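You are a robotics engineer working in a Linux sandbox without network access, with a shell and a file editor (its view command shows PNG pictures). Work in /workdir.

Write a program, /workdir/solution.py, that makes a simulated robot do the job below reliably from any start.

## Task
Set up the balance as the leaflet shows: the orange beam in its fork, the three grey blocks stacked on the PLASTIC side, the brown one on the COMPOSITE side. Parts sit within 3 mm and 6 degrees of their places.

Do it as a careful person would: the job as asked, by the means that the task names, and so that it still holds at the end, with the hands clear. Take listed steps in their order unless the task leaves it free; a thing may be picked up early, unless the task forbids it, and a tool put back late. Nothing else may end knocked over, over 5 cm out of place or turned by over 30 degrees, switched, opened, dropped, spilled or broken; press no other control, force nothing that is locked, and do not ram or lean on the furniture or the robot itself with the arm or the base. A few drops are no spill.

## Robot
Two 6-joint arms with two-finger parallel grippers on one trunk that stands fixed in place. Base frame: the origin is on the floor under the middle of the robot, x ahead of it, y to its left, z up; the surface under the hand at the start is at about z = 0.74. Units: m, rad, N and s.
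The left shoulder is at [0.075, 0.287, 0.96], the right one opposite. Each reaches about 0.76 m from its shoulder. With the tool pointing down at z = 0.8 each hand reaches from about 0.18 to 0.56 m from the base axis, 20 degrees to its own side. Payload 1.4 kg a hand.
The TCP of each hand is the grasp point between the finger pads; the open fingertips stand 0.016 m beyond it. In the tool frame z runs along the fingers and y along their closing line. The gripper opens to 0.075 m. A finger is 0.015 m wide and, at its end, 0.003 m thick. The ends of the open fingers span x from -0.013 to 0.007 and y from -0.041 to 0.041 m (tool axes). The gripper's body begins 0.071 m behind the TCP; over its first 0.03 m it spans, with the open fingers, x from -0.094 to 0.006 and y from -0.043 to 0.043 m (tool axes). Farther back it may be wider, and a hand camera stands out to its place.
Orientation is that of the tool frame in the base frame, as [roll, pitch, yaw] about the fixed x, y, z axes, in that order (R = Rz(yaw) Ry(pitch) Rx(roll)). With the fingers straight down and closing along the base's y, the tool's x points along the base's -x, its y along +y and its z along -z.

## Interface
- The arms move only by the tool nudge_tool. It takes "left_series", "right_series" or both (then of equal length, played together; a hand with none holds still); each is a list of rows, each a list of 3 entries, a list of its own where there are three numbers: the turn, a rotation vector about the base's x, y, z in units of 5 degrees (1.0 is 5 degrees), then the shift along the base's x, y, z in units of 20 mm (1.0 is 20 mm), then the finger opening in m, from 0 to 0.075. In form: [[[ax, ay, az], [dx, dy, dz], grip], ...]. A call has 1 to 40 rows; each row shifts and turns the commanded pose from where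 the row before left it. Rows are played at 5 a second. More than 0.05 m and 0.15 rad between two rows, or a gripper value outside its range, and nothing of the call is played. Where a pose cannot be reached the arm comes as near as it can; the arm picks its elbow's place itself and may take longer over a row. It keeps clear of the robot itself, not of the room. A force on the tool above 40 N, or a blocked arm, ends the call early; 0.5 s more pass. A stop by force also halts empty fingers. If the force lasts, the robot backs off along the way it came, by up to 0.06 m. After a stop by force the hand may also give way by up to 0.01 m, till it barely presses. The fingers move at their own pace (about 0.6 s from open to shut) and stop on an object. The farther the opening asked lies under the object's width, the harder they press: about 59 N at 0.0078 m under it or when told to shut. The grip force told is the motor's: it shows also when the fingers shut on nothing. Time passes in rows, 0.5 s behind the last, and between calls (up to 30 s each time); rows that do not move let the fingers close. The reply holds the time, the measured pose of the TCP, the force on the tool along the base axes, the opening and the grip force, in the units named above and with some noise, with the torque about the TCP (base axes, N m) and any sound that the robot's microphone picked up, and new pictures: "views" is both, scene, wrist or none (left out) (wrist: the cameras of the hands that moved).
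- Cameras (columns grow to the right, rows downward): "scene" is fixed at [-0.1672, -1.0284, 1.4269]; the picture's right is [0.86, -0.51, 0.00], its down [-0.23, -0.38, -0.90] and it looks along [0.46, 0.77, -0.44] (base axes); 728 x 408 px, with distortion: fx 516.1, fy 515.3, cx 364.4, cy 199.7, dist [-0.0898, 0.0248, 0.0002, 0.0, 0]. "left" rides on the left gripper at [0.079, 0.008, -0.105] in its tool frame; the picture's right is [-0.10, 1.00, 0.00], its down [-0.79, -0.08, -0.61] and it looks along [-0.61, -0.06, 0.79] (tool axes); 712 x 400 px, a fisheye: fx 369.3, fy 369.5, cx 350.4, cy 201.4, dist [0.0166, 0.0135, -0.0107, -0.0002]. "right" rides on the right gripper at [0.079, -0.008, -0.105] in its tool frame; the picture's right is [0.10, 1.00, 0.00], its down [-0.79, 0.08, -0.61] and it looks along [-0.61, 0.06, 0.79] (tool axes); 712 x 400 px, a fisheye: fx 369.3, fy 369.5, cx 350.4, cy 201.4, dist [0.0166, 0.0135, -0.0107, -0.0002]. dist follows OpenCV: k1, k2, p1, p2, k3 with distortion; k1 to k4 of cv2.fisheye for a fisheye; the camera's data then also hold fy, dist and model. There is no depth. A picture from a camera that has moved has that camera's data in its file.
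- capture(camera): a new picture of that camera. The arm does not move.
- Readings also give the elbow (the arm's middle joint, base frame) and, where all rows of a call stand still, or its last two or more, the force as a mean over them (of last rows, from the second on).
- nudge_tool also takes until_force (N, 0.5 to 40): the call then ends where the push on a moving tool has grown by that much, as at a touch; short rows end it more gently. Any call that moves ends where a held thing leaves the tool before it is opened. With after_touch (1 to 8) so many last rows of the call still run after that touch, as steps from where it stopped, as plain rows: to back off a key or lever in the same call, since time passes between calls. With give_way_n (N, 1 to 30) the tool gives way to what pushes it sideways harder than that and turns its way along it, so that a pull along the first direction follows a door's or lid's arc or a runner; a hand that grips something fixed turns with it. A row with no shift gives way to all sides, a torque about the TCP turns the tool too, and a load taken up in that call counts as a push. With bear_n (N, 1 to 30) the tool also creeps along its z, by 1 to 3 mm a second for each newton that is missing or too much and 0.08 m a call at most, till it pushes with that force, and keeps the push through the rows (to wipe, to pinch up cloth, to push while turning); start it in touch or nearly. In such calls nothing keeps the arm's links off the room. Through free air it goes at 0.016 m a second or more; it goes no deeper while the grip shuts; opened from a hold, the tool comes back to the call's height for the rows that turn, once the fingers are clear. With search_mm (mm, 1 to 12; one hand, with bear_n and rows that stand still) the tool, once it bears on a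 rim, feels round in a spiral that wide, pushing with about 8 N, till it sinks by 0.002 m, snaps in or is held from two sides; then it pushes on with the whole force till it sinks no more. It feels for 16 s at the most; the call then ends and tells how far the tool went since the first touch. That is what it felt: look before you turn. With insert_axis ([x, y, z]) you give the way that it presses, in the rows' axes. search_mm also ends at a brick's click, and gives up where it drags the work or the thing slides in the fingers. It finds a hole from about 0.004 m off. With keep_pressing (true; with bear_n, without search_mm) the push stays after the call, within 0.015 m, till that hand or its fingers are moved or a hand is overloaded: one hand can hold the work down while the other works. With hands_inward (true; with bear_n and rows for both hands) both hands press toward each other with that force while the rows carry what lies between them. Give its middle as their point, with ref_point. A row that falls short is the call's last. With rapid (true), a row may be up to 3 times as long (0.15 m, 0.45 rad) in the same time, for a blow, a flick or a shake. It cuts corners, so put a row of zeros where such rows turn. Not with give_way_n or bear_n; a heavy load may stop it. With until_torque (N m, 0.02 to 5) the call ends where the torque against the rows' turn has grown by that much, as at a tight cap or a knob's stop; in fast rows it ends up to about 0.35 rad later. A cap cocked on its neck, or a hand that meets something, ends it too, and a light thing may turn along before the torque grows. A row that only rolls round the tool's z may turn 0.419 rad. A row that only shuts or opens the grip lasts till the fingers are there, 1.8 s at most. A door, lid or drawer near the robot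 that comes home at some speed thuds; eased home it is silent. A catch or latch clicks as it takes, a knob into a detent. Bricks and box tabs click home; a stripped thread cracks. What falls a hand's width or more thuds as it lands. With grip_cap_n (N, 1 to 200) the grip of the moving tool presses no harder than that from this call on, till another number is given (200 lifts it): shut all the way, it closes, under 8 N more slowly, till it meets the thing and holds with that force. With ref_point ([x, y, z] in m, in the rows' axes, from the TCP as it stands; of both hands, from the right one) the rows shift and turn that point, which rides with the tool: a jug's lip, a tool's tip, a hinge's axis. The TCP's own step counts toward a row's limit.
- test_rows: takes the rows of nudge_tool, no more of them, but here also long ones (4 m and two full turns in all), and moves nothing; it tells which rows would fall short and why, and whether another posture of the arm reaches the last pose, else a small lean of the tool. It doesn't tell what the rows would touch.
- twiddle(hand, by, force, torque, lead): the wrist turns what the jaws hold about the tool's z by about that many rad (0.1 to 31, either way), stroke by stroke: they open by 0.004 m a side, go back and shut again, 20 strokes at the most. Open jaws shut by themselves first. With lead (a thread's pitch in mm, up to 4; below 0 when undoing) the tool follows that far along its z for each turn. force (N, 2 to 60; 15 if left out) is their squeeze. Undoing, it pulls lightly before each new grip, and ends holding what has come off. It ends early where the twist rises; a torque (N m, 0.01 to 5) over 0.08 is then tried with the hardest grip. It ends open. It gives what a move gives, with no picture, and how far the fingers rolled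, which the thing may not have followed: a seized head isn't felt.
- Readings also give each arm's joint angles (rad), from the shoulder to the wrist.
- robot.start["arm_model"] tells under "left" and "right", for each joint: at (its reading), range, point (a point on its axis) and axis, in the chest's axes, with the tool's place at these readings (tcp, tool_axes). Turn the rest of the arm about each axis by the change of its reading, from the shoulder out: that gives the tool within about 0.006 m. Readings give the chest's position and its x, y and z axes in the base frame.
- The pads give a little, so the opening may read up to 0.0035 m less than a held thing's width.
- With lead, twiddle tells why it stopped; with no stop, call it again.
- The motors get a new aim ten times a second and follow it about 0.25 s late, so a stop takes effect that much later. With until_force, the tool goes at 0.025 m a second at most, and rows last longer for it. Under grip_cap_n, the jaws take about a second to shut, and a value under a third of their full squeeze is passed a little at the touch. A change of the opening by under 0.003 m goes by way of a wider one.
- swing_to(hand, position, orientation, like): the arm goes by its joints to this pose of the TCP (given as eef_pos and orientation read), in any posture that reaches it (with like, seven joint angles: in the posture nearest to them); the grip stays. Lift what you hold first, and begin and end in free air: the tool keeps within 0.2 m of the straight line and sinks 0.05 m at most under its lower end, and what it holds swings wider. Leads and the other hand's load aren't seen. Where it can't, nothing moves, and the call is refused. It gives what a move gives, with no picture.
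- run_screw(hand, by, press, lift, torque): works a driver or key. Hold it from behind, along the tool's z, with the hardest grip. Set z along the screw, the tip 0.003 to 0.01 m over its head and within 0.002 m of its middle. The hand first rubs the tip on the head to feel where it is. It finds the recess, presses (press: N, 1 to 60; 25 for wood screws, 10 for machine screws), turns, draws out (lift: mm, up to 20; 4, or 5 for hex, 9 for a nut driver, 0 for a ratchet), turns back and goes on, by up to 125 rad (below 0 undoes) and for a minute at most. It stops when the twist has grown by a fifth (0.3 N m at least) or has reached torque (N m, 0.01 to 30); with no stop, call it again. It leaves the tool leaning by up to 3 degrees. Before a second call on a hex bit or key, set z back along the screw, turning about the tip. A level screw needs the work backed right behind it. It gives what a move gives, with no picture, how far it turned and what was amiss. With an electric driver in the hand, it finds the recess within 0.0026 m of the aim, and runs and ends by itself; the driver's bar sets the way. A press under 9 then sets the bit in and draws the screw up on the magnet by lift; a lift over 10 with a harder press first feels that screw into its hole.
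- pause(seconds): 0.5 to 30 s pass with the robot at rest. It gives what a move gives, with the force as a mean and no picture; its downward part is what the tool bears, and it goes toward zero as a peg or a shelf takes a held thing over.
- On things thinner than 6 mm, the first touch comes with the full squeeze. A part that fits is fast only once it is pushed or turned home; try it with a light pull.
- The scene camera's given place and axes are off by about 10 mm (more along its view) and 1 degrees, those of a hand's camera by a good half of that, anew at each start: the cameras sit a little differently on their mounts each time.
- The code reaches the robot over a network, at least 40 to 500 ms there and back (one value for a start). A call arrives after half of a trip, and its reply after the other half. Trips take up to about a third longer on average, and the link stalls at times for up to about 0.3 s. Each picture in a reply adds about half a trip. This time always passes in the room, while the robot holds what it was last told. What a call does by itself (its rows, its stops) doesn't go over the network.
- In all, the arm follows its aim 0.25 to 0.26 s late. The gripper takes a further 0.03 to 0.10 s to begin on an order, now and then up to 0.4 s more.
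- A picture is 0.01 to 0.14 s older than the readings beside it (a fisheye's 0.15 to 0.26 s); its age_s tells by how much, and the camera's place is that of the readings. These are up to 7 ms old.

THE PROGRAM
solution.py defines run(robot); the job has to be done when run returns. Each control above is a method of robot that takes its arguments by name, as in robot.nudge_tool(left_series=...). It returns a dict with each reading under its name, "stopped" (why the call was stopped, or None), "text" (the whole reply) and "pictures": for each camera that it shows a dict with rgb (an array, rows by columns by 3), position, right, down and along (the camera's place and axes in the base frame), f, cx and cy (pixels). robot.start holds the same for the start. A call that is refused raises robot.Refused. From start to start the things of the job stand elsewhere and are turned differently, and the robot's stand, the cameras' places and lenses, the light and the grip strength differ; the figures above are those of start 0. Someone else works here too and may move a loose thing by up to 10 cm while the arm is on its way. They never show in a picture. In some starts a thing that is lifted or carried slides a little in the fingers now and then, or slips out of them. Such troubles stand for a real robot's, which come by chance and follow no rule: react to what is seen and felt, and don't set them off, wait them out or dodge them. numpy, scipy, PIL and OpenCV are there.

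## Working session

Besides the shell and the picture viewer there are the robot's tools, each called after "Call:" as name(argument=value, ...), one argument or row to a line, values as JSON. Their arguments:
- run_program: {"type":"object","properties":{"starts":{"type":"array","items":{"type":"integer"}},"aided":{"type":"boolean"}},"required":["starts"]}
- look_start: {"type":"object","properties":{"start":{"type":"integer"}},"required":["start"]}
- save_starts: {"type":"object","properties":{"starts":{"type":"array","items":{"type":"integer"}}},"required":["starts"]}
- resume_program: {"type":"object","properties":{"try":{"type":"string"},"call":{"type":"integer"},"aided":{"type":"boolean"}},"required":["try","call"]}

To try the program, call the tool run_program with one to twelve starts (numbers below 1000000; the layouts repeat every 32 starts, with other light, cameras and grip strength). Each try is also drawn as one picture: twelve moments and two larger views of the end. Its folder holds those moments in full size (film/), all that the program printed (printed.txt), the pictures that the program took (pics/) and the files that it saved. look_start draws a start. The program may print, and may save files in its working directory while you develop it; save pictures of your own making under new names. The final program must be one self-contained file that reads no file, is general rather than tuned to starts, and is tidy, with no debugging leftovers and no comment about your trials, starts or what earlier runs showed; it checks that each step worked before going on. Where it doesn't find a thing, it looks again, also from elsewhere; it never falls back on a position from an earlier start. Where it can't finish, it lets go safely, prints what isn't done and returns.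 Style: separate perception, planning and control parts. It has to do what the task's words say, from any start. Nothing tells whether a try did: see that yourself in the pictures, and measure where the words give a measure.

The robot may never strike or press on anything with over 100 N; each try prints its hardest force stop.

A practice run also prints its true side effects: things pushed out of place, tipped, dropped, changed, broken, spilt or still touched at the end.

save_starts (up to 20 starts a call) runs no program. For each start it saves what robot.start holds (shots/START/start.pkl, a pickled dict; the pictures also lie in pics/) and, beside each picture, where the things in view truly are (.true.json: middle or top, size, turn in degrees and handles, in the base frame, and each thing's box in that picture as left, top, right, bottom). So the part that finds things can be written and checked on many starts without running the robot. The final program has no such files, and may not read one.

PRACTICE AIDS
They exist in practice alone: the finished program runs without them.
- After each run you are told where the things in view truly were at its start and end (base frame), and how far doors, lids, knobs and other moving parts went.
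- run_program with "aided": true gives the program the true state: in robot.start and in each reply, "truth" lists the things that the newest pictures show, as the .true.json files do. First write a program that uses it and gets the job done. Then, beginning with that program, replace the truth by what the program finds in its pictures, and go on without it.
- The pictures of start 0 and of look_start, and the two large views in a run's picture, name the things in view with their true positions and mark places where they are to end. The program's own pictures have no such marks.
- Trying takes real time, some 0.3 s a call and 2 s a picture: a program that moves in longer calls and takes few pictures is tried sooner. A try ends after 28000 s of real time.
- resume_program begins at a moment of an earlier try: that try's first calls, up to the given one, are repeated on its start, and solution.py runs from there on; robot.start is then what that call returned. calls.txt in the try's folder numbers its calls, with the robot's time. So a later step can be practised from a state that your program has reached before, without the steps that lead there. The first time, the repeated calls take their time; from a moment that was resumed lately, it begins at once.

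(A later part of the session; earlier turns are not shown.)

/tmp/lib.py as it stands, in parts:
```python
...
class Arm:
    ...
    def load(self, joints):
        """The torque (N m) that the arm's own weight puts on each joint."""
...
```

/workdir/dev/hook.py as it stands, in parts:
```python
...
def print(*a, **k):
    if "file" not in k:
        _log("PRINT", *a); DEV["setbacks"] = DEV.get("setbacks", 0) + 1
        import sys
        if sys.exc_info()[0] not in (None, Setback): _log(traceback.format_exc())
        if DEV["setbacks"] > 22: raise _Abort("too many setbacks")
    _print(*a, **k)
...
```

```bash
cd /workdir; export OMP_NUM_THREADS=1; cat dev/L.sh; cat dev/tr.py; cat dev/hook.py; dev/L.sh 024_start97 120 215
```

```text
#!/bin/bash
# L.sh RUN lo hi [grep-v pattern]
awk -v lo=$2 -v hi=$3 '$1 ~ /^[0-9]+$/ && $1+0>=lo && $1+0<=hi' /workdir/runs/$1/log.txt | grep -Ev "${4:-ZZZ}" | sed -E 's/^ *([0-9]+) +[0-9.]+ /\1 /; s/ +/ /g; s/\[ /[/g; s/ [0-9.]+s( |$)/ /; s/ aim-read.*//' | cut -c1-230
import pickle,sys
d=pickle.load(open(f'/workdir/runs/{sys.argv[1]}/dev.pkl','rb'))
lo,hi=int(sys.argv[2]),int(sys.argv[3])
for o in d['obs']:
    if lo<=o['n']<=hi and o['truth']:
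        print(o['n'],' | '.join(f"{t['name'][:14]} {[round(1e3*x) for x in t.get('centre',t.get('top',[]))]} {t.get('yaw')} {t.get('tilt')}" for t in o['truth'] if any(k in t['name'] for k in (sys.argv[4:] or ['']))))


# ---------------------------------------------------------------- DEV HOOK
import pickle, traceback, time
np.set_printoptions(precision=1, suppress=True, linewidth=250)
DEV = dict(log=open("log.txt", "w"), n=0, obs=[], truth=None, t=0.0, job=None, calls=[])
def _md(t): return np.r_[t[:3] * 1e3, np.degrees(t[3:])]
def _log(*a): print(f"{DEV['n']:4d} {DEV['t']:6.1f}", *a, file=DEV["log"], flush=True)
_print = print
def print(*a, **k):
    if "file" not in k:
        _log("PRINT", *a); DEV["setbacks"] = DEV.get("setbacks", 0) + 1
        import sys
        if sys.exc_info()[0] not in (None, Setback): _log(traceback.format_exc())
        if DEV["setbacks"] > 22: raise _Abort("too many setbacks")
    _print(*a, **k)
class _Abort(BaseException): pass
class _Robot:
    def __init__(s, robot): s.robot = robot; s.start = robot.start; s.Refused = robot.Refused
    def __getattr__(s, name):
        def call(**k):
            if DEV["n"] > 620: raise _Abort("too many calls")
            r = (DEV.get(name) or (lambda robot, **k: getattr(robot, name)(**k)))(s.robot, **k); DEV["n"] += 1; DEV["t"] = r.get("time_s", DEV["t"])
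            if name == "capture": DEV["truth"] = r.pop("truth", None); DEV["pic"] = {a: b for a, b in r["pictures"][k["camera"]].items() if a != "rgb"}
            else:
                DEV["calls"].append((DEV["n"], k, {a: b for a, b in r.items() if a not in ("pictures", "truth")}))
                extra = [l for l in r["text"].split("\n") if not l.startswith(("left_", "right_", "time_s", "chest")) and "joints allow" not in l and "stops so far" not in l]
                if r["stopped"] or extra: _log("  REPLY", r["stopped"], extra)
            return r
        return call
def _state(job):
    things = job.scene.things; tools = [h.tool for h in job.hands]
    return dict(things=[(t.name, t.local.copy(), None if t.parent is None else (tools + things).index(t.parent) if t.parent in tools + things else None, t.lost) for t in things],
                hands=[dict(tool=h.tool.local.copy(), width=h.width, cam=h.camera.local.copy(), mount=h.mount, reading=h.reading, aim=h.aim, grip=h.grip,
                            cal=(h.calibration.errors.copy(), h.calibration.covariance.copy(), h.calibration.remainder.copy(), h.calibration.begun)) for h in job.hands],
                ground=None if job.scene.ground is None else (job.scene.ground.frame, job.scene.ground.box.copy()))
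_MATCH = {}
_fit = Fit.__init__
def _fit_logged(s, *a, **k):
    _fit(s, *a, **k); _MATCH.update({b: (s.match[b], s.seen[b]) for b in s.match})
Fit.__init__ = _fit_logged
_observe = Scene.observe
def _observe_logged(s, hand, *a, **k):
    job = DEV["job"]; before = _state(job); pred = hand.tool.local; t0 = time.process_time(); _MATCH.clear()
    seen = _observe(s, hand, *a, **k)
    DEV["obs"].append(dict(n=DEV["n"], side=hand.side, before=before, after=_state(job), truth=DEV["truth"], pic=DEV["pic"], seen=[s.things.index(t) for t in seen if t in s.things]))
    _log(f"  look {hand.side[0]}", _md(twist_between(pred, hand.tool.local)), " ".join(f"{t.name[:2]}{'' if t in seen else '?'}{'LOST' if t.lost else 'ASKEW' if is_askew(t) else ''}:{_MATCH[t][0]:.2f}/{_MATCH[t][1]}" for t in s.things if t in _MATCH), f"{time.process_time() - t0:.1f}s", _rel(job, hand, seen))
    return seen
def _rel(job, hand, seen):
    beam, load, out = job.scene.one("beam"), job.scene.load_of(hand), ""
    if beam in seen and beam.parent and beam.parent.name == "stand":
        out += f"| beam {_md(twist_between(seat(), beam.local))}"
        if load in seen and len(job.placed) < 5:
            t = Body(load.shape, inverse(beam.pose) @ load.pose); m = misfit(t, STEPS[len(job.placed)])
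            if np.abs(m[:3]).max() < 0.04: out += f" load {_md(m)}"
    if load in seen: out += f" inhand {_md(twist_between(job.pick.grasp.tool, inverse(load.local)))}"
    return out
Scene.observe = _observe_logged
def _trace(cls, name, after=None):
    f = getattr(cls, name, None)
    if f is None: return
    def g(s, *a, **k):
        if after is None: _log(name, *[getattr(x, "words", None) or getattr(x, "side", None) or getattr(x, "name", "") for x in a])
        t0 = time.process_time(); r = f(s, *a, **k)
        if after: _log(name, after(s, r, *a, **k), f"{time.process_time() - t0:.1f}s")
        return r
    setattr(cls, name, g)
for _n in ("fetch", "deliver", "take", "recover", "put_down", "wind_up", "release", "search", "put_in_tray", "put_on_stack"): _trace(Job, _n)
def _misfits(job): return " ".join(f"{t.name[:2]}{min((_md(misfit(t, st)) for st in STEPS if st.name == t.name), key=lambda m: np.abs(m[:3]).sum())}" for t in sorted(job.on_balance(), key=lambda t: (t.name, t.local[2, 3])) if t.parent.name in ("stand", "beam"))
_trace(Job, "inspect")
_trace(Job, "review", lambda s, r, *a, **k: f"{len(s.placed)} placed {_misfits(s)}")
_trace(Job, "align", lambda s, r, hand, body, goal, *a, **k: f"{r} {_md(twist_between(goal(), body.pose))}")
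_trace(Hand, "move", lambda s, r, body, goals, *a, **k: f"      {_md(twist_between(goals[-1], body.pose))} aim-read {(s.aim - s.reading)[:3, 3] * 1e3}")
for _n in ("shut", "let_go"): _trace(Hand, _n, lambda s, r, *a: f"{s.width * 1e3:.1f}")
_trace(Planner, "choose_pick", lambda s, r, *a, **k: r and f"{r.hand.side} {r.thing.name} at {r.thing.pose[:3, 3] * 1e3} grasp {[g is r.grasp for g in GRASPS[r.thing.shape]].index(True)} turned {np.degrees(yaw_of(r.turned)):.0f}")
_trace(Planner, "waiting_place", lambda s, r, *a, **k: None if r is None else f"{r[:3, 3] * 1e3} {np.degrees(yaw_of(r)):.0f}")
_trace(Planner, "route", lambda s, r, *a, **k: r and f"{r[0][0][:3, 3] * 1e3} {r[1][0][:3, 3] * 1e3} {r[1][-1][:3, 3] * 1e3} -> {a[1][:3, 3] * 1e3}")
_init = Job.__init__
def _init_logged(s, robot): _init(s, robot); DEV["job"] = s
Job.__init__ = _init_logged
_run = run
def run(robot):
    try: _run(_Robot(robot))
    except (Exception, _Abort):
        _log(traceback.format_exc()); _print(traceback.format_exc()[-400:])
    job = DEV["job"]
    _log("END", len(job.placed), _misfits(job))
    _print("calls", DEV["n"], "time", DEV["t"], "placed", len(job.placed))
    pickle.dump(dict(obs=DEV["obs"], calls=DEV["calls"], start={k: v for k, v in robot.start.items()}), open("dev.pkl", "wb"))
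120 look l [-0. 0.2 -0.1 0.1 0. -0. ] st:0.98/332 gr:0.99/83 be:0.99/169 | beam [0.1 -0.5 0.1 -0.1 3.9 -0. ] load [-0.8 -0. 0.8 0.1 -0.3 0.1] inhand [0.8 0.2 1.5 0.3 0.3 0.4]
120 release left grey beam 
121 let_go 69.9 
122 move [0.4 -0.2 1.4 0.1 0.3 0.1]
123 look l [-0.1 0. 0. 0.1 -0.1 -0. ] st:0.97/386 gr:1.00/118 br:1.00/47 be:0.99/277 | beam [0.1 -0.6 0.2 -0.1 3.8 -0.2]
123 review 3 placed be[0.1 -0.6 0.2 -0.1 3.8 -0.2] br[-1. 1.3 0. 0.1 0.1 0.5] gr[-0.7 -0.2 -0.1 0. -0.1 0.1] 
123 fetch grey block 2 on the PLASTIC tray
123 choose_pick left grey at [522.1 -218.2 750.1] grasp 1 turned -154 
123 route [611.6 111.7 842.5] [571.6 111.9 842.5] [531.9 -131.6 856.2] -> [534.3 -171.5 806.2] 
126 look l [2.5 1.6 -0.9 -0.9 0.5 0.5] br:1.00/84 gr:1.00/186 gr:0.90/160 
127 move [-0.7 -0.6 0.2 0. 0.1 0.4]
128 look l [0.5 0. -0.7 0.1 0.3 0. ] br:1.00/83 gr:0.99/184 gr:0.85/142 
128 align True [-0.2 -0.7 -0.5 -0. 0.9 0.3] 
129 move [1.5 0.3 -0.1 -0.1 0.1 -0.1]
130 look l [-0.2 0.3 0.7 -0.1 -0. 0.2] br:1.00/35 gr:0.99/146 gr:0.99/88 
131 move [0.5 0.7 0.2 0. 0. -0.1]
132 look l [-0.3 0.1 -0.1 0. -0. -0. ] br:1.00/35 gr:0.99/145 gr:0.99/90 
132 align True [0.5 0.7 -0.1 -0.2 0. 0.3] 
132 take left grey 
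133 shut 44.8 
134 move [-2. 0.4 -1.7 -0.1 -0.1 0. ]
135 look l [1.3 -0.9 1. 0.4 0.2 -0.4] br:1.00/62 gr:0.84/105 gr:1.00/1 inhand [6.5 -0.1 -4.5 0.2 5.7 -1. ]
135 deliver left grey block 2 on the PLASTIC tray
135 route [538.5 -187.8 790.1] [533.1 -88. 805.1] [518.1 112.5 861.8] -> [618.1 113.4 846.8] 
137 look l [-1.2 0.8 -1.2 -0.1 -0.3 0.1] st:0.95/386 br:0.99/104 gr:0.99/71 be:0.98/215 | beam [-0.1 -1.3 0.5 0. 3.9 0. ] inhand [11.7 -0. -10.4 -3.9 -0. -3.2]
138 move [-1.3 0.3 -1. 0.1 0.1 -0.1]
139 look l [-0.9 -0.4 -0.8 0. -0.1 0. ] st:0.96/346 gr:0.96/76 gr:1.00/67 be:1.00/286 | beam [0. -0.7 0.2 0. 3.8 -0.1] load [-2. 0.3 25.9 0.3 0.1 0.2] inhand [11.7 -0.2 -10.2 -3.7 -0.2 -3.1]
139 align True [-2. 0.3 0.9 0.3 0.1 0.2] 
139 put_on_stack left grey beam 
140 move [-0.5 0.7 -1.8 0.2 0.3 0. ]
141 move [-0.4 0.7 0.4 0.1 0.2 0.2]
142 look l [0.8 -0.8 0.7 0.1 0.1 -0.1] st:0.98/355 gr:0.97/38 gr:0.97/67 be:0.98/212 | beam [0. -0.6 0.2 -0.1 3.8 -0.1] load [-0.4 0. 6.3 -0.1 0.5 0.6] inhand [11.6 -0.2 -10.2 -3.6 -0.2 -2.9]
142 align True [-0.7 0. -0.7 -0.1 0.5 0.6] 
143 move [2. -1. 3.3 -0.4 -0.4 0.2]
144 move [-0.2 0.6 -0.9 -0. -0.1 -0.1]
145 move [0.3 0.5 -0. 0.1 -0.1 -0. ]
146 look l [-0.6 0.4 -0.5 -0.2 -0. -0. ] st:0.98/347 gr:1.00/64 be:0.98/203 | beam [0. -0.5 0.2 -0.1 3.8 -0. ] load [0.5 1.1 1.5 0.2 -0.1 0.3] inhand [11.5 -0.1 -10.2 -3.6 -0.1 -2.8]
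147 move [0.3 -0.2 -0.7 0.1 0.1 -0. ]
148 look l [0.2 0.4 0.1 0. -0. 0. ] st:0.98/348 gr:1.00/63 be:0.99/203 | beam [0. -0.5 0.1 -0.1 3.8 -0.1] load [0.4 0.2 0. 0.2 0.1 0.3] inhand [11.7 -0. -10.2 -3.6 -0.2 -2.7]
148 align True [0.2 0.2 -0.8 0.2 0.1 0.3] 
148 release left grey beam 
149 let_go 69.6 
150 move [-2.7 -1.1 -1. 0.1 -0.4 -0.1]
151 look l [0.4 -0.2 0.6 0. 0.1 0.1] st:0.94/366 br:0.97/37 gr:1.00/142 be:0.99/281 | beam [0.1 -0.6 0.2 -0.1 3.8 -0.1]
151 review 4 placed be[0.1 -0.6 0.2 -0.1 3.8 -0.1] br[-0.9 0.9 0.1 0. -0. 0.6] gr[-0.7 -0.1 0. 0. 0.1 0. ] gr[-1.3 -0.1 -0.2 -0. 0.2 -1. ] 
151 fetch grey block 3 on the PLASTIC tray
151 waiting_place [526.2 -211.8 750. ] -60 
151 choose_pick right grey at [583. -494. 750.] grasp 0 turned 0 
151 route [597.5 108. 866.1] [597.5 108. 866.1] [326.3 340.1 1000.6] -> [326.3 340.1 1000.6] 
152 route [316.8 -440. 999.8] [316.8 -440. 999.8] [536.4 -504.1 856.8] -> [536.4 -504.1 806.8] 
155 look r [-2.8 2.5 -0.5 -0.4 0.1 0.5] st:0.82/365 br:0.98/123 gr:0.91/112 be:0.99/281 | beam [0.3 -0.4 0.2 -0. 3.9 -0.3]
156 move [1.3 1.2 0.6 -0.3 0.7 0.3]
157 look r [-0.5 0.8 1. -0.1 0.1 0.1] st:0.81/361 br:0.95/123 gr:0.98/142 be:0.96/286 | beam [-0.1 -0.1 -0.2 -0.2 3.9 -0.3]
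157 align True [0.3 0.8 2. -0.2 0.7 0.6] 
158 move [0.9 -0.4 -0.1 0.1 -0.2 0.1]
159 look r [-0.3 0. 0.4 -0. -0.1 -0. ] st:0.86/349 br:0.70/69 gr:0.95/134 be:0.91/265 | beam [0. -0.2 -0.5 -0.1 3.6 -0.2]
159 align True [1.4 -0.1 -0.4 -0.2 -0.3 0.6] 
159 take right grey 
160 shut 43.8 
161 move [1.7 0.7 0.8 -0.1 0.2 0.1]
162 look r [1.1 0.2 -1. 0.1 0.3 0.1] st:0.84/362 br:0.93/123 gr:0.94/108 be:0.93/261 | beam [-0.5 -0. -0.3 -0.3 3.8 -0.3] inhand [1.6 -0.1 0.3 -0.3 -0.4 0.2]
162 deliver right grey block 3 on the PLASTIC tray
162 waiting_place [526.2 -211.8 750. ] -60 
162 route [548.3 -499.4 787.2] [548.3 -499.4 802.2] [509.2 -182.5 803.6] -> [509.2 -182.5 788.6] 
164 look r [0.9 -0.6 2. -0.5 -0.3 0. ] st:1.00/81 br:0.99/123 gr:0.96/106 be:1.00/147 | beam [-0. -1.1 -0.1 0.2 3.8 0.1] inhand [1.9 -0.1 0.3 -0.5 -0.6 0.3]
165 move [-0.3 -0.5 -0.5 0. -0. 0. ]
166 look r [0. 0.2 -0.1 -0. -0.1 -0. ] st:1.00/73 br:0.98/114 gr:0.92/106 be:1.00/146 | beam [-0.1 -0.8 -0.1 0.1 3.7 -0. ] inhand [1.9 -0.1 0.2 -0.5 -0.6 0.4]
166 align True [-0.4 -0.2 -0.5 0.5 0.2 0.8] 
167 move [-0.4 0.2 -1.1 -0.2 0. -0. ]
168 look r [0.2 -0.3 -0.1 0. -0.1 0. ] st:1.00/64 br:0.94/69 gr:0.99/107 be:0.98/128 | beam [-0.1 -0.3 -0.3 0. 3.6 -0.2] inhand [1.8 -0.2 0.3 -0.5 -0.5 0.5]
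168 align True [-0.6 -0.1 -1. 0.2 0. 0.7] 
168 release right grey 
169 let_go 70.1 
170 move [1. 0.9 -0.1 -0. 0.1 0.1]
171 look r [0.3 0.3 1.2 -0. 0.1 0. ] st:1.00/98 br:0.99/123 gr:0.99/142 be:0.98/157 | beam [0.3 -0.3 -0.2 0.2 3.8 -0.1]
171 review 4 placed be[0.3 -0.3 -0.2 0.2 3.8 -0.1] br[-1.3 0.5 -0. 0.2 -0.2 0.7] gr[-0.7 -0.1 0. 0. 0.1 0. ] gr[-1.3 -0.1 -0.2 -0. 0.2 -1. ] 
171 fetch grey block 3 on the PLASTIC tray
171 choose_pick left grey at [525.9 -211.6 750. ] grasp 0 turned 0 
171 route [501.4 -168.3 804.1] [501.4 -168.3 804.1] [316.6 -439.4 996.9] -> [316.6 -439.4 996.9] 
172 route [326.3 340.7 1004. ] [326.3 340.7 1004. ] [491.2 -153.5 856.8] -> [501.4 -170.7 806.8] 
175 look l [-0.8 0.6 -2.1 0.1 0.4 -0.2] br:0.99/123 gr:0.94/142 be:0.97/144 | beam [0. -0.3 0.1 -0.4 3.8 -0.4]
176 move [1.7 -0.9 -1. 0.2 0.2 -0.2]
177 look l [1.1 0.5 2.2 -0.6 -0.4 0.3] st:1.00/72 br:0.99/123 gr:1.00/142 be:0.98/125 | beam [0.4 -0.5 -0.2 0.2 3.8 -0.1]
177 align True [2.1 -2. 1.8 -0. 0.5 -0. ] 
178 move [-0.3 -0.7 0.6 -0.1 -0.1 0. ]
179 look l [-0.1 -0.4 -0.5 0.2 0.1 -0. ] br:0.98/82 gr:1.00/137 
179 align True [-0.4 -0.5 0. 0.1 0.6 0. ] 
179 take left grey 
180 shut 43.8 
181 move [0.8 0. 0.3 -0. 0.1 -0. ]
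182 look l [1.1 -0.1 0.8 0.1 -0.1 -0.2] br:0.99/117 gr:0.88/117 inhand [-3.1 -0.1 1. -0.1 1.1 -0. ]
182 deliver left grey block 3 on the PLASTIC tray
182 route [510.8 -186.8 789.5] [500.5 -169.6 819.5] [550.7 110.7 883.7] -> [630.7 111.3 868.7] 
184 look l [-0.9 -0.2 -0.8 0.2 0. -0. ] st:0.93/424 br:0.97/104 gr:0.97/112 be:0.98/253 | beam [0.1 -0.9 0.4 0.1 3.8 -0.1] inhand [-1.5 -0.1 0.6 -0.2 0.4 -0.2]
185 move [0.5 0.9 1.6 -0.1 -0.1 0.1]
186 look l [-0.4 -0.4 -0.3 0.2 -0.1 -0. ] st:0.97/321 br:0.97/39 gr:1.00/87 gr:0.96/114 be:0.99/265 | beam [-0. -0.8 0.2 0. 3.8 -0.1] load [1.3 0.4 27.1 0.2 -0.1 -0.6] inhand [-1. -0. 0.1 -0.1 0.4 -0.3]
186 align True [1.3 0.4 2.1 0.2 -0.1 -0.6] 
186 put_on_stack left grey beam 
187 move [0.7 0.1 -0.8 0.1 0.1 -0.1]
188 look l [-0.2 0.3 -0.1 -0.1 -0. -0. ] st:0.97/344 gr:1.00/62 gr:1.00/110 be:0.97/234 | beam [0.1 -0.6 0.1 -0.1 3.8 -0.2] load [1.2 0.5 6.7 0.5 0.2 0.2] inhand [-0.3 0.1 -0. 0.1 0. -0.4]
188 align True [1.1 0.5 -0.3 0.5 0.2 0.1] 
189 move [-0.4 -0.8 0.3 -0. -0.1 0.2]
190 move [0.6 -0. 0.2 -0.2 -0.2 0.1]
191 look l [0.2 -0.4 0.3 0.1 0.1 0.1] st:0.97/350 br:1.00/31 gr:0.98/54 gr:0.99/97 be:0.98/240 | beam [0.1 -0.6 0.2 -0.1 3.8 -0.1] load [0.6 -0.5 0.3 -0.3 -0.4 0.3] inhand [-0.8 0.2 -0.1 0.1 0.4 -0.3]
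191 align True [0.4 -0.6 -0.5 -0.3 -0.4 0.3] 
192 move [1.7 0.5 3. 0.1 -0.4 0. ]
193 move [0.7 -1. 1.3 -0.3 -0.2 -0.2]
194 move [0.9 -0.7 0.2 -0.1 -0.2 0. ]
195 look l [0.4 0.1 0.2 -0.2 0. -0. ] st:0.99/382 br:1.00/31 gr:0.98/55 gr:0.98/97 be:0.98/237 | beam [-0.2 -0.6 0.2 -0.2 -0.2 -0.1] load [0.7 -0.7 0.2 -0. -0.6 0.3] inhand [-1.1 0.1 -0.1 0. 0.5 -0.3]
195 align True [0.5 -0.7 -0.3 -0.3 -0.6 0.2] 
195 release left grey beam 
196 let_go 69.7 
197 move [2.9 0.1 0.7 -0.1 0.3 0.3]
198 look l [-0.2 0.4 0.3 -0.1 -0. 0. ] st:0.97/396 br:0.98/55 gr:0.98/125 be:0.97/283 | beam [-0.4 -0.9 0.3 -0. -0.1 -0.1]
198 review 5 placed be[-0.4 -0.9 0.3 -0. -0.1 -0.1] br[-0.4 0.3 0.1 -0. 0. 0.7] gr[-0.7 -0.1 0. 0. 0.1 0. ] gr[-2.4 -0.2 0.2 -0. 0.1 -0.9] gr[1.2 -0.8 -0.2 -0. -0. -0. ] 
198 inspect grey
198 route [610.7 112.6 872.8] [610.7 112.6 872.8] [571.4 133.8 953.9] -> [571.4 133.8 953.9] 
198 route [610.7 112.6 872.8] [610.7 112.6 872.8] [571.4 133.8 953.9] -> [571.4 133.8 953.9] 
201 look l [0.6 -0.3 -0.5 0.2 -0.1 -0.1] st:0.93/405 br:1.00/85 gr:0.95/149 be:1.00/309 | beam [-0.3 -0.7 0.2 0.2 -0.2 -0.2]
201 review 5 placed be[-0.3 -0.7 0.2 0.2 -0.2 -0.2] br[-1.2 0.2 -0. 0. -0.1 0.1] gr[-0.7 -0.1 0. 0. 0.1 0. ] gr[-2.4 -0.2 0.2 -0. 0.1 -0.9] gr[0.6 -0.6 -0. 0. -0.2 0.6] 
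201 wind_up
201 route [570.4 135.1 955.9] [570.4 135.1 955.9] [325.4 340.2 1001.1] -> [325.4 340.2 1001.1] 
202 END 5 be[-0.3 -0.7 0.2 0.2 -0.2 -0.2] br[-1.2 0.2 -0. 0. -0.1 0.1] gr[-0.7 -0.1 0. 0. 0.1 0. ] gr[-2.4 -0.2 0.2 -0. 0.1 -0.9] gr[0.6 -0.6 -0. 0. -0.2 0.6]
```

```bash
cd /workdir; cat src/g_plan.py
```

```text
# ======================================================================================================================
# Planning: the steps of the job, and when each is done
# ======================================================================================================================

Step = collections.namedtuple("Step", "name bearer place words")
STEPS = [Step("beam", "stand", seat(), "the beam in its fork"),
         Step("brown", "beam", tray_place(1), "the brown block on the COMPOSITE tray")]
STEPS += [Step("grey", "beam", tray_place(-1, k), f"grey block {k + 1} on the PLASTIC tray") for k in range(3)]
HALF_TURN = np.diag([-1.0, -1.0, 1.0, 1.0])


def goes_in_tray(step):
    return step.bearer == "beam" and step.place[2, 3] < (TRAY_FLOOR + BLOCK_SIZE[2]) * MM


def misfit(thing, step):
    """The twist from the step's place to the thing, whichever way round it lies."""
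    twists = [twist_between(step.place, thing.local @ half) for half in (np.eye(4), HALF_TURN)]
    return min(twists, key=lambda error: abs(error[5]))


def sits(thing, step):
    """Whether the thing is as near to the step's place as the job asks."""
    error = misfit(thing, step)
    return np.linalg.norm(error[:3]) < 2.9 * MM and np.linalg.norm(error[3:]) < 5.5 * DEG


def is_neat(thing, step):
    """Whether it is so with some room to spare, also as seen from the stand; after the last step the beam is level."""
    error = misfit(thing, step)
    if thing.shape is BEAM:
        return abs(error[1]) < 0.85 * MM and abs(error[5]) < 0.7 * DEG
    tilt = 0 if step is STEPS[-1] else twist_between(seat(), thing.parent.local)[4] / DEG
    from_stand = distance(thing.parent.local @ thing.local, seat(tilt) @ step.place)
    return max(np.linalg.norm(error[:3]), from_stand) < 2.2 * MM


def swung(beam, tilt=None, centring=0.0):
    """The seated beam's pose with another tilt (degrees), and drawn by a share toward the middle of its fork."""
    error = twist_between(seat(), beam.local)
    error[[0, 1, 5]] *= 1 - centring
    error[4] = error[4] if tilt is None else tilt * DEG
    return beam.parent.pose @ stepped(seat(), error)


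def tipped(place, inset, height):
    """A block's pose over its place in a tray, with its far, outer corner lowest, so far in and so high (mm)."""
    outward = np.sign(place[0, 1] * place[0, 3])
    corner = pose(BLOCK_SIZE * (0.5, 0.5 * outward, -0.5) * MM)
    tipping = twist((-inset, -inset * outward, height), (-FULL_TILT * outward, 4.5, 0))
    return stepped(place @ corner, tipping) @ inverse(corner)


# ======================================================================================================================
# Planning: grasps, places to set things down, and ways between them
# ======================================================================================================================

# tool: the tool's pose in the thing's frame; back: the way out in that frame; opening: of the fingers on the way in;
# stance: in which the thing is let go on the table.
Grasp = collections.namedtuple("Grasp", "tool back opening stance", defaults=[UPRIGHT])
Pick = collections.namedtuple("Pick", "hand thing grasp turned")  # turned: the thing's frame for the grasp, in its own


def grasp_from_above(x, z, lean, opening):
    """Closes along the thing's y, with the fingertips at this x and z (mm)."""
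    leaning = tool_pose((0, 0, 0), 0, lean * DEG)
    tool = shifted(leaning, np.array([x, 0, z]) * MM - leaning[:3, :3] @ FINGERTIP)
    return Grasp(tool, np.array([-15, 0, 42]) * MM, opening * MM)


def grasp_from_beside(x, y, slant, stance=UPRIGHT):
    """Closes along the thing's z, with the grasp point at this x and y (mm) and the camera toward its middle."""
    level = np.array([(-np.sign(x), 0, 0), (0, 0, np.sign(x)), (0, 1, 0)], float).T
    tool = pose(np.array([x, y, 0]) * MM, turn((0, 0, slant * DEG)) @ level)
    return Grasp(tool, -55 * MM * tool[:3, 2], 50 * MM, stance)


def grasp_on_tray(end, lean):
    """Closes on the long walls of one of the beam's trays."""
    tool, back, opening, _ = grasp_from_above(-33, -69.5, lean, 70)
    across = flat_pose(end * TRAY_ARM * MM, 0, 0, np.pi / 2)
    return Grasp(across @ tool, across[:3, :3] @ back, opening)


# In the order of preference. Only a block that is held near one end, by leaning fingers, gets past the beam's leg.
# A block that stands on its narrow side is taken across its thickness and let go so tilted that it falls flat.
GRASPS = {
    BLOCK: [grasp_from_above(x, -1.5, lean, opening) for opening in (70, 57)
            for x, lean in ((-28, 35), (-28, 41), (-8, 5), (-5, 20), (-28, 15), (0, 35))]
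    + [grasp_from_beside(x, -19, slant, (-45, 0)) for slant in (0, 25, -25) for x in (-5, 5)],
    BEAM: [grasp_from_above(-58, -9, lean, 44) for lean in (15, 30, 0)] + [grasp_on_tray(end, 35) for end in (-1, 1)]
    + [grasp_from_beside(x, -4, slant) for slant in (0, 15, -15) for x in (-40, 40)]
    + [grasp_from_above(x, -9, lean, 44) for x, lean in ((-70, 35), (-35, 30), (35, 20))]
    + [grasp_from_beside(x, -12, 0) for x in (-40, 40)],
}
SYMMETRIES = {BEAM: [np.eye(4), HALF_TURN],
              BLOCK: [np.eye(4), HALF_TURN, np.diag([1, -1, -1, 1]), np.diag([-1, 1, -1, 1])]}
WIDTHS = {BLOCK: BLOCK_SIZE, BEAM: (53, 10, 22)}    # between the fingers, as they close along x, y or z
SKEWS = {BLOCK: (0, 14, -14, 26, -26), BEAM: (0,)}  # degrees; a block turns into line as the fingers close
LIFT = {BLOCK: 0.025, BEAM: 0.035}                  # how far a thing goes straight up from its place


def line(start, end, step=0.01):
    count = int(max(distance(start, end) / step, np.linalg.norm(turn_vector(inverse(start) @ end)) / (4 * step))) + 2
    return np.array([blend(start, end, share) for share in np.linspace(0, 1, count)])


def arc(hand, start, end, level, step=0.012):
    """Poses from start to end: round the shoulder with the load kept level, or else straight by the joints."""
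    centre = hand.shoulder * (1, 1, 0)

    def polar(tool):
        x, y, z = tool[:3, 3] - centre
        bearing, heading = np.arctan2(y, x), np.arctan2(-tool[1, 0], -tool[0, 0])
        tilt = turn_vector(inverse(tool_pose((0, 0, 0), heading)) @ tool)
        return np.r_[np.hypot(x, y), bearing, z, wrapped(heading - bearing), tilt]

    def cartesian(radius, bearing, z, heading, *tilt):
        position = centre + (radius * np.cos(bearing), radius * np.sin(bearing), z)
        return stepped(tool_pose(position, bearing + heading), (0, 0, 0, *tilt))

    joints = hand.arm.solve([start, end])
    count = int(max(distance(start, end), np.abs(joints[1] - joints[0]).max() / 4) / step) + 2
    if level:
        return np.array([cartesian(*row) for row in np.linspace(polar(start), polar(end), count)])
    return hand.arm.chain(np.linspace(*joints, count))[0]


def ways(rises, retreats, manners):
    """The kinds of route, the shortest first: how high, how far drawn back at each end, whither, and how across."""
    kinds = itertools.product(rises, retreats, (False, True), manners)
    return sorted(kinds, key=lambda way: way[0] + 0.7 * np.abs(way[1]).max() + 0.08 * (way[3] == "by joints"))


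RISES, RETREATS = [0.015, 0.03, 0.05, 0.08, 0.12, 0.17, 0.22], [(0, 0), (0.04, 0.04), (0.1, 0.1), (0.18, 0.18)]
WAYS = ways([0] + RISES, RETREATS, ("round", "by joints"))
WAYS_LOADED = ways(RISES, RETREATS + [(0, 0.04), (0, 0.07), (0, 0.1), (0.04, 0), (0.1, 0), (-0.03, 0), (-0.06, 0)],
                   ("round", "straight", "by joints"))


class Planner:
    EASY_ROOM, WORK_ROOMS, WAY_ROOM = 0.25, (0.1, 0.03), 0.02  # rad that the joints keep in hand
    WORK_GAP, WAY_GAP = 2 * MM, 20 * MM                        # what the hand and its load keep clear by
    BOUNCE = 0.7                                               # how far a thing may go astray, for each m it falls
    HIGH = 0.96                                                # above this only the walls stand round the table
    PARKING = np.array([[0.2, 0.47, 0]])                       # the room is free so far to the left
    TRUNK_TOP, TRUNK_FRONT, ARM_FRONT = 0.85, 0.085, 0.05      # the robot's own bulk, ahead of its shoulders

    def __init__(self, scene, hands):
        self.scene, self.hands = scene, hands
        self.failures = collections.Counter()
        self.work_room = self.WORK_ROOMS[0]

    def note_failure(self, pick):
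        self.failures[pick.hand, pick.thing, id(pick.grasp)] += 1

    def gap(self, shape, poses, skip=None, table=True):
        """The least gap between the shape at these poses and the room, leaving out one thing and what that bears."""
        points = apply(poses, shape.corners).reshape(-1, 3)
        left, _, right, far = self.scene.ground.insets(points, self.PARKING).T
        shoulders, heights = [hand.shoulder for hand in self.hands], points[:, 2]
        ahead = (points - shoulders[0]) @ unit(np.cross(shoulders[0] - shoulders[1], (0, 0, 1)))
        gaps = [left, far, np.maximum(right, heights - self.HIGH), heights - TABLE if table else left,
                np.maximum(ahead - self.TRUNK_FRONT, heights - self.TRUNK_TOP), ahead - self.ARM_FRONT]
        return min(np.min(gaps), *(thing.shape.clearance(shape, inverse(thing.pose) @ poses)
                                   for thing in self.scene.present if skip not in thing.lineage))

    def hand_gap(self, hand, tools, opening, skip=None):
        """The least gap of the hand at these poses; it also keeps out of the other hand's parking place."""
        fingers = hand_shape(round(opening / MM))
        apart = (hand.sign * apply(tools, np.vstack([fingers.corners, WRIST.corners]))[..., 1]).min() + 0.26
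        return min(apart, self.gap(fingers, tools, skip), self.gap(WRIST, tools, skip))

    @staticmethod
    def _work_tools(thing, grasp, places):
        """For each place, the tool's poses: at the grasp, backed out of it, and with the thing lifted."""
        tools = np.stack([places @ grasp.tool, places @ shifted(grasp.tool, grasp.back), places @ grasp.tool], -3)
        tools[..., 2, 2, 3] += LIFT[thing.shape]
        return tools

    def _room(self, hand, thing, grasp, places):
        tools = self._work_tools(thing, grasp, np.asarray(places))
        return hand.calibration.room(tools.reshape(-1, 4, 4)).reshape(-1, 3).min(1)

    def _is_clear(self, hand, thing, grasp, place):
        at, back, lifted = self._work_tools(thing, grasp, place)
        return self.hand_gap(hand, np.vstack([line(at, back), line(at, lifted)]), grasp.opening, thing) > self.WORK_GAP

    def can_work(self, hand, thing, grasp, place):
        """Whether the hand can take the thing from this place, or leave it there."""
        return self._room(hand, thing, grasp, [place])[0] > self.work_room and self._is_clear(hand, thing, grasp, place)

    def _final_room(self, hand, thing, grasp, step):
        """The joints' room at the step's place, and that place in its bearer's frame, the better way round."""
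        bearer = self.scene.one(step.bearer)

        def room(place):
            ways_in = []
            if goes_in_tray(step):
                ways_in = [bearer.pose @ tipped(place, 2, 11), swung(bearer, FULL_TILT) @ tipped(place, 0, 0)]
            return min([self._room(hand, thing, grasp, [bearer.pose @ place])[0]]
                       + [hand.calibration.room([way_in @ grasp.tool])[0] for way_in in ways_in])

        options = [(room(place), place) for place in (step.place, step.place @ HALF_TURN)]
        return max(options, key=lambda option: option[0])

    def final_place(self, hand, thing, grasp, step, least_room=None):
        """The step's place in its bearer's frame, if the hand can leave the thing there with this grasp; else None."""
        room, place = self._final_room(hand, thing, grasp, step)
        above = raised(self.scene.one(step.bearer).pose @ place, 3 * MM)
        return place if room > (least_room or self.work_room) and self._is_clear(hand, thing, grasp, above) else None

    def _ease(self, hand, thing, grasp, step):
        """Ranks the ways to do the step: those that have failed twice come last, after those that stretch the arm."""
        room = self._final_room(hand, thing, grasp, step)[0] if step else 0
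        return -(self.failures[hand, thing, id(grasp)] // 2), min(room, self.EASY_ROOM)

    def is_in_the_way(self, thing, step):
        """Whether the thing lies on the balance or against it, or where the step's thing is to go."""
        bearer = self.scene.one(step.bearer)
        goal = Body(SHAPES[step.name], step.place, bearer)
        bodies = [bearer, goal] if step.bearer == "beam" else [goal]
        return any(body.shape.clearance(thing.shape, inverse(body.pose) @ thing.pose) < 10 * MM for body in bodies)

    def _spots(self, thing, stance):
        """Poses of the thing all over the table."""
        ground = self.scene.ground
        grid = np.stack(np.meshgrid(*(np.arange(*span, 0.02) for span in ground.bounds.T), [0]), -1).reshape(-1, 3)
        turns = [thing.shape.on_table(0, 0, yaw, stance) for yaw in np.arange(0, 360, 10) * DEG]
        spots = np.tile(turns, (len(grid), 1, 1, 1))
        spots[..., :2, 3] = apply(ground.frame, grid)[:, None, :2]
        spots = spots.reshape(-1, 4, 4)
        corners = np.array(list(itertools.product(*zip(thing.shape.low, thing.shape.high))))
        return spots[ground.insets(apply(spots, corners)).min((1, 2)) > 0.02]

    def waiting_place(self, hand, thing, grasp, step):
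        """A place on the table where this grasp can leave the thing, and from where some hand can then do the step."""
        spots = self._spots(thing, grasp.stance)
        rooms = self._room(hand, thing, grasp, spots)
        spots, rooms = spots[rooms > self.work_room], rooms[rooms > self.work_room]
        detours = np.linalg.norm(spots[:, :2, 3] - thing.pose[:2, 3], axis=1)
        if step is None or grasp.stance != UPRIGHT or not len(spots):
            options = [(min(room, 0.3) - detour, spot, None) for room, detour, spot in zip(rooms, detours, spots)]
        else:
            options, finals = [], [(other, thing, last) for other in self.hands for last in GRASPS[thing.shape]
                                   if self.final_place(other, thing, last, step) is not None]
            finals.sort(key=lambda final: self._ease(*final, step), reverse=True)
            for (rank, final), turned in itertools.product(enumerate(finals[:4]), (np.eye(4), HALF_TURN)):
                both = np.minimum(rooms, self._room(*final, spots @ turned))
                options += [(min(both[k], 0.3) - 0.5 * detours[k] - 0.03 * rank, spots[k], (*final, spots[k] @ turned))
                            for k in np.flatnonzero(both > self.work_room + 0.05)]
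        for _, spot, onward in sorted(options, key=lambda option: -option[0])[:4000]:
            if (self.gap(thing.shape, spot[None], thing, table=False) > 0.018
                    and self.can_work(hand, thing, grasp, spot) and (onward is None or self.can_work(*onward))):
                return spot
        return None

    def picks(self, thing):
        """The ways to take the thing from where it is, best first. Only as a last resort may it swing into another."""
        for skew, grasp in itertools.product(SKEWS[thing.shape] if thing.parent is None else [0], GRASPS[thing.shape]):
            pivot = pose(grasp.tool[:3, 3])
            picks = [Pick(hand, thing, grasp, symmetry @ pivot @ flat_pose(0, 0, 0, skew * DEG) @ inverse(pivot))
                     for hand in self.hands if hand.calibration.begun for symmetry in SYMMETRIES[thing.shape]]
            picks.sort(key=lambda pick: -self._room(*pick[:3], [thing.pose @ pick.turned])[0])
            yield from (pick for pick in picks if self.can_work(*pick[:3], thing.pose @ pick.turned)
                        and (skew == 0 or self.work_room == self.WORK_ROOMS[-1]
                             or self.gap(thing.shape, (thing.pose @ pick.turned)[None], thing, table=False) > 5 * MM))

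    def choose_pick(self, things, step):
        """A way to take one of the things straight to the step's place (if there is a step), or else to the table."""
        for self.work_room in self.WORK_ROOMS:
            picks = [pick for thing in things for pick in self.picks(thing)]
            options = [(self._ease(*pick[:3], None), self.waiting_place, pick) for pick in picks]
            options += [(self._ease(*pick[:3], step), self.final_place, pick) for pick in picks if step]
            for _, place_for, pick in sorted(options, key=lambda option: option[0], reverse=True):
                if place_for(*pick[:3], step) is not None:
                    return pick
        return None

    def vantage(self, hand, point, swing, away):
        """A free pose from which the camera shows the point as steeply as can be, swung so many degrees round it."""
        x, y, _ = point - hand.shoulder
        tools = [stepped(tool_pose(point, np.arctan2(y, x) + swing * DEG, lean * DEG), (0.03, 0, -away - more, 0, 0, 0))
                 for more in (0, 0.05, -0.04) for lean in (0, 8, 16, 24, 32, 40)]
        return next((tool for tool, room in zip(tools, hand.calibration.room(tools))
                     if room > self.WORK_ROOMS[0]
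                     and self.hand_gap(hand, tool[None], FULL_OPENING) > self.WAY_GAP), None)

    def search_points(self):
        """Where to look for what is missing: where things were lost, then all over the table from there outward."""
        (left, near), (right, far) = self.scene.ground.bounds
        grid = itertools.product(np.linspace(left + 0.1, right - 0.1, 6), np.linspace(near, far, 5)[[1, 3]], [0])
        lost = [np.r_[thing.pose[:2, 3], TABLE] for thing in self.scene.things if thing.lost]
        points = apply(self.scene.ground.frame, np.array(list(grid)))
        return lost + sorted(points, key=lambda point: min((np.linalg.norm(point - at) for at in lost), default=0))

    def lowest(self, hand):
        """The tool's pose straight below where it is, at which its load is about to touch."""
        load = self.scene.load_of(hand)
        for drop in np.arange(0, 0.4, 2 * MM):
            tool = raised(hand.tool.pose, -drop)
            hand_gap = self.hand_gap(hand, tool[None], hand.width, load)
            if min(hand_gap, self.gap(load.shape, (tool @ load.local)[None], load)) < 3 * MM:
                break
        return tool

    def _way_gap(self, hand, tools, opening):
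        load = self.scene.load_of(hand)
        gap = self.hand_gap(hand, tools, opening, load)
        if load is None:
            return gap
        carried = tools @ load.local
        return min(gap, self.gap(load.shape, carried, load), self.scene.ground.insets(carried[:, :3, 3]).min())

    def way_out(self, hand):
        """The end of a short, straight way from where the hand is: upward, unless another way is freer."""
        start = hand.tool.pose
        up, back = np.array([0, 0, 1.0]), -start[:3, 2]
        ends = [shifted(start, 0.045 * unit(way)) for way in (up, up + back, back)]
        return max(ends, key=lambda end: min(self._way_gap(hand, line(start, end)[1:], hand.width), 2 * MM,
                                             hand.calibration.room([end])[0]))

    def _gate(self, hand, end, opening, height, retreat, inward):
        """The straight way from an end of a route to a free pose, at least so high and so far drawn back; else None."""
        way = hand.shoulder - end[:3, 3] if inward else end[:3, 0] * abs(end[2, 2]) - end[:3, 2]
        lifted = raised(end, max(0.0, height - end[2, 3]))
        gates = [shifted(lifted, unit(way * (1, 1, 0)) * (retreat + np.copysign(more, retreat)))
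                 for more in (0, 0.02, 0.04, 0.06, 0.08, 0.11, 0.15)]
        least_gap = min(self.WAY_GAP, self._way_gap(hand, end[None], opening) - 1 * MM)
        least_room = min(0.06, hand.calibration.room([end])[0] - 0.01)
        return next((line(end, gate) for gate, room in zip(gates, hand.calibration.room(gates))
                     if room > least_room and self._way_gap(hand, gate[None], opening) > self.WAY_GAP
                     and self._way_gap(hand, line(end, gate), opening) > least_gap), None)

    def _exposure(self, hand, tools):
        """How far over the table's edge the load might bounce, were it to fall at the worst of these poses."""
        load = self.scene.load_of(hand)
        if load is None:
            return 0.0
        carried = tools @ load.local
        falls = apply(carried, load.shape.corners)[..., 2].min(1) - TABLE
        return max(0.0, (self.BOUNCE * falls - self.scene.ground.insets(carried[:, :3, 3]).min(1)).max())

    def route(self, hand, goal, opening, hover=0.0):
        """Three stretches of poses (out, across, in) on a low, free way to the goal, `hover` over it; else None."""
        ends = np.array([hand.tool.pose, goal])
        gate = functools.cache(lambda k, *where: self._gate(hand, ends[k], opening, *where))
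        room = min(self.WAY_ROOM, hand.calibration.room(ends).min() - 0.01)
        best, to_beat, unavoidable = None, np.inf, self._exposure(hand, ends)
        for rise, retreats, inward, manner in WAYS_LOADED if self.scene.load_of(hand) else WAYS:
            height = ends[:, 2, 3].min() + rise
            first = gate(0, max(height, ends[0, 2, 3]), retreats[0], inward)
            if first is None or self._exposure(hand, first) > to_beat:
                continue
            last = gate(1, max(height, ends[1, 2, 3] + hover), retreats[1], inward)
            if last is None:
                continue
            gates = first[-1], last[-1]
            across = line(*gates) if manner == "straight" else arc(hand, *gates, level=manner == "round")
            whole = np.vstack([first, across, last])
            if (self._exposure(hand, whole) <= to_beat and hand.calibration.room(whole).min() > room
                    and self._way_gap(hand, across, opening) > self.WAY_GAP):
                best, to_beat = (first, across, last[::-1]), self._exposure(hand, whole) - 8 * MM
                if to_beat < unavoidable:
                    break
        return best


def held_width(thing, tool):
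    """How thick the thing is between the fingers of a tool at this pose in its frame."""
    return WIDTHS[thing.shape][np.abs(tool[:3, 1]).argmax()] * MM
```

```bash
cd /workdir; export OMP_NUM_THREADS=1; python - <<'E'
import pickle
d=pickle.load(open('runs/024_start97/dev.pkl','rb'))
for o in d['obs']:
    if o['n']>=119 and o['truth']:
        print(o['n'],' | '.join(f"{t['name'][:10]} {[round(1e3*x,1) for x in t.get('centre',t.get('top',[]))]} {t.get('yaw')} {t.get('tilt')}" for t in o['truth'] if any(k in t['name'] for k in ['grey','beam'])))
E
echo; dev/L.sh 024_start102 36 80
```

```text
120 orange bea [627.0, 42.0, 808.0] -90.0 4
123 orange bea [627.0, 42.0, 808.0] -90.0 4
126 orange bea [627.0, 42.0, 808.0] -90.0 4
128 orange bea [627.0, 42.0, 808.0] -90.0 4
130 orange bea [627.0, 42.0, 808.0] -90.0 4
132 orange bea [627.0, 42.0, 808.0] -90.0 4
135 orange bea [627.0, 42.0, 808.0] -90.0 4
137 orange bea [627.0, 42.0, 808.0] -90.0 4
139 orange bea [627.0, 42.0, 808.0] -90.0 4
142 orange bea [627.0, 42.0, 808.0] -90.0 4
146 orange bea [627.0, 42.0, 808.0] -90.0 4
148 orange bea [627.0, 42.0, 808.0] -90.0 4
151 orange bea [627.0, 42.0, 808.0] -90.0 4
155 orange bea [627.0, 42.0, 808.0] -90.0 4
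157 orange bea [627.0, 42.0, 808.0] -90.0 4
159 orange bea [627.0, 42.0, 808.0] -90.0 4
162 orange bea [627.0, 42.0, 808.0] -90.0 4
164 orange bea [627.0, 42.0, 808.0] -90.0 4
166 orange bea [627.0, 42.0, 808.0] -90.0 4
168 orange bea [627.0, 42.0, 808.0] -90.0 4
171 orange bea [627.0, 42.0, 808.0] -90.0 4
175 orange bea [627.0, 42.0, 808.0] -90.0 4
177 orange bea [627.0, 42.0, 808.0] -90.0 4
179 orange bea [627.0, 42.0, 808.0] -90.0 4
182 orange bea [627.0, 42.0, 808.0] -90.0 4
184 orange bea [627.0, 42.0, 808.0] -90.0 4
186 orange bea [627.0, 42.0, 808.0] -90.0 4
188 orange bea [627.0, 42.0, 808.0] -90.0 4
191 orange bea [627.0, 42.0, 808.0] -90.0 4
195 orange bea [627.0, 40.0, 807.0] -90.0 0
198 orange bea [627.0, 40.0, 807.0] -90.0 0
201 orange bea [627.0, 40.0, 807.0] -90.0 0

36 look l [0.6 0.7 0.2 0. 0.1 -0. ] st:0.98/498 be:1.00/283 inhand [0.8 0.2 -0.7 0.5 -0.1 0. ]
36 align True [-0.8 -0.2 -0.8 -0.5 0.1 -0.5] 
37 move [0.8 6.3 14.9 1.9 -0.9 -0.2]
38 move [1.3 6.7 14.6 2.1 -1. 0.1]
39 move [1.4 6.5 14.1 2.1 -1. -0. ]
40 look l [-1.9 -0.7 -0.3 0. -0.3 -0.3] st:0.98/473 be:0.99/268 inhand [0.8 0.2 -0.8 0.5 0. 0.1]
41 move [1.7 8.5 15.2 2.6 -1.5 0.5]
42 move [1.7 8.4 14.9 2.4 -1.5 0.7]
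43 move [1.7 8.3 14.3 2.3 -1.4 0.6]
44 look l [-1.2 -0.7 -0.1 0.3 -0.2 -0.1] st:0.98/473 be:0.99/271 inhand [0.7 0.1 -0.7 0.4 0.5 0.1]
45 move [2.3 8.3 15.4 2.1 -1.4 0.4]
46 move [2.4 8. 13.7 2.4 -1.4 0. ]
47 move [2.7 7.6 12.3 2.4 -1.1 0.1]
48 look l [-2.3 -0.5 -0.1 0.1 -0.5 -0.2] st:0.97/468 be:0.99/277 inhand [0.3 0.1 -0.4 0.2 2. 0.4]
49 move [3.6 8.5 13.9 2. -1.2 0.5]
50 REPLY stopped in row 6 (left hand): the arm was blocked; the commanded pose is now the measured one ['stopped in row 6 (left hand): the arm was blocked; the commanded pose is now the measured one']
50 PRINT Setback: the left arm was stopped (stopped in row 6 (left hand): the arm was blocked; the commanded pose is now the measured one).
50 recover
52 move [34.6 11.6 16. -2.9 5. 1.2]
53 move [16.5 6.2 2.7 -1.3 3. 1.5]
54 look l [5.2 2.6 1.3 -0.4 0.9 0.6] st:0.99/564 be:1.00/291 inhand [0.3 -0.1 -0.3 -0.2 3. 0.8]
54 deliver left the beam in its fork
54 route [579.6 124.8 833.5] [579.6 124.8 834.9] [580.1 123. 834.9] -> [580.1 123. 819.9] 
56 look l [-0.7 -1.1 -0.8 0.1 -0.1 -0. ] st:0.99/584 be:1.00/291 inhand [0.2 -0.1 -0.3 -0.2 3. 0.8]
57 move [2.8 -4.1 -5. -0.8 0.5 -0.6]
58 move [-0.8 -0.9 -1.9 -0.3 0.3 -0.5]
59 look l [0.9 0. 0.8 -0.1 0.2 -0. ] st:0.98/513 be:1.00/291 inhand [0.2 -0.1 -0.3 -0.2 3. 0.8]
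60 move [-0.4 0.9 0.1 0.3 -0.1 0.1]
61 look l [-0.4 -0. -0.2 -0. -0. -0. ] st:0.99/517 be:0.99/291 inhand [0.2 -0.1 -0.3 -0.2 3. 0.8]
61 align True [-0.3 1.1 0.5 -0.3 0.3 -0.3] 
62 move [-0.1 1.3 4.1 0.2 -0. 0. ]
63 move [-0.3 -0.5 -1.1 0. -0. -0. ]
64 look l [-0.5 0.1 -0.2 -0. -0. -0. ] st:0.98/496 be:1.00/291 inhand [0.3 -0. -0.3 -0.2 3. 0.8]
64 align True [-0.5 -0.2 -0.7 0. 0.3 -0.2] 
65 move [-0.5 -0.9 -0.2 -0. 0. 0. ]
66 look l [-0.2 -0. -0. -0. 0. 0. ] st:0.97/393 be:0.98/277 inhand [0.3 -0. -0.3 -0.1 3.1 0.8]
66 align True [-0.4 -0.8 -0.1 0.1 0.3 -0.2] 
67 move [-0.2 -0. 1.2 0.1 -0.1 -0.1]
68 move [-0.3 -0.6 -1.6 -0.3 0.1 -0. ]
69 move [0.2 2.8 3. 0.4 -0. 0.1]
70 look l [0.5 -0.1 -0.1 0. -0.1 0. ] st:0.97/373 be:0.97/267 inhand [0.3 -0. -0.3 -0.1 3.2 0.8]
71 move [-0.3 -1. -1. 0.1 0.1 -0. ]
72 move [-0. -0.1 -0.2 0. -0. 0. ]
73 look l [-0.3 -0. -0.1 -0.1 0.1 -0. ] st:1.00/356 be:1.00/264 inhand [0.3 -0. -0.2 -0.1 3. 0.8]
73 align True [-0.1 0.4 -0. -0.1 0.4 0. ] 
73 release left beam stand 
74 let_go 69.4 
75 move [-3.5 -1.5 1.2 0.2 -0.6 -0.2]
76 look l [0.1 -0.3 0.6 0.2 -0. -0. ] st:0.98/433 be:0.99/350 | beam [-0.1 0.4 0.1 -0. 0. -0. ]
76 inspect beam
76 route [570.9 121.4 829.6] [570.9 121.4 829.6] [513.2 47.6 912.9] -> [513.2 47.6 912.9] 
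76 route [570.9 121.4 829.6] [570.9 121.4 829.6] [513.2 47.6 912.9] -> [513.2 47.6 912.9] 
79 look l [0.3 0.3 0.5 0. -0. 0.1] st:0.93/391 br:1.00/35 be:0.99/394 gr:1.00/142 | beam [0.1 0.4 0. 0.2 0. -0.1]
79 review 1 placed be[0.1 0.4 0. 0.2 0. -0.1] 
79 fetch the brown block on the COMPOSITE tray
79 choose_pick right brown at [463.1 -44.8 750. ] grasp 0 turned 0 
79 route [512.4 47.4 914.1] [512.4 47.4 914.1] [292.6 368.6 1000.4] -> [292.6 368.6 1000.4] 
80 route [249.9 -407.4 1001.4] [249.9 -407.4 1001.4] [442. -87.6 856.8] -> [442. -87.6 806.8] 
```

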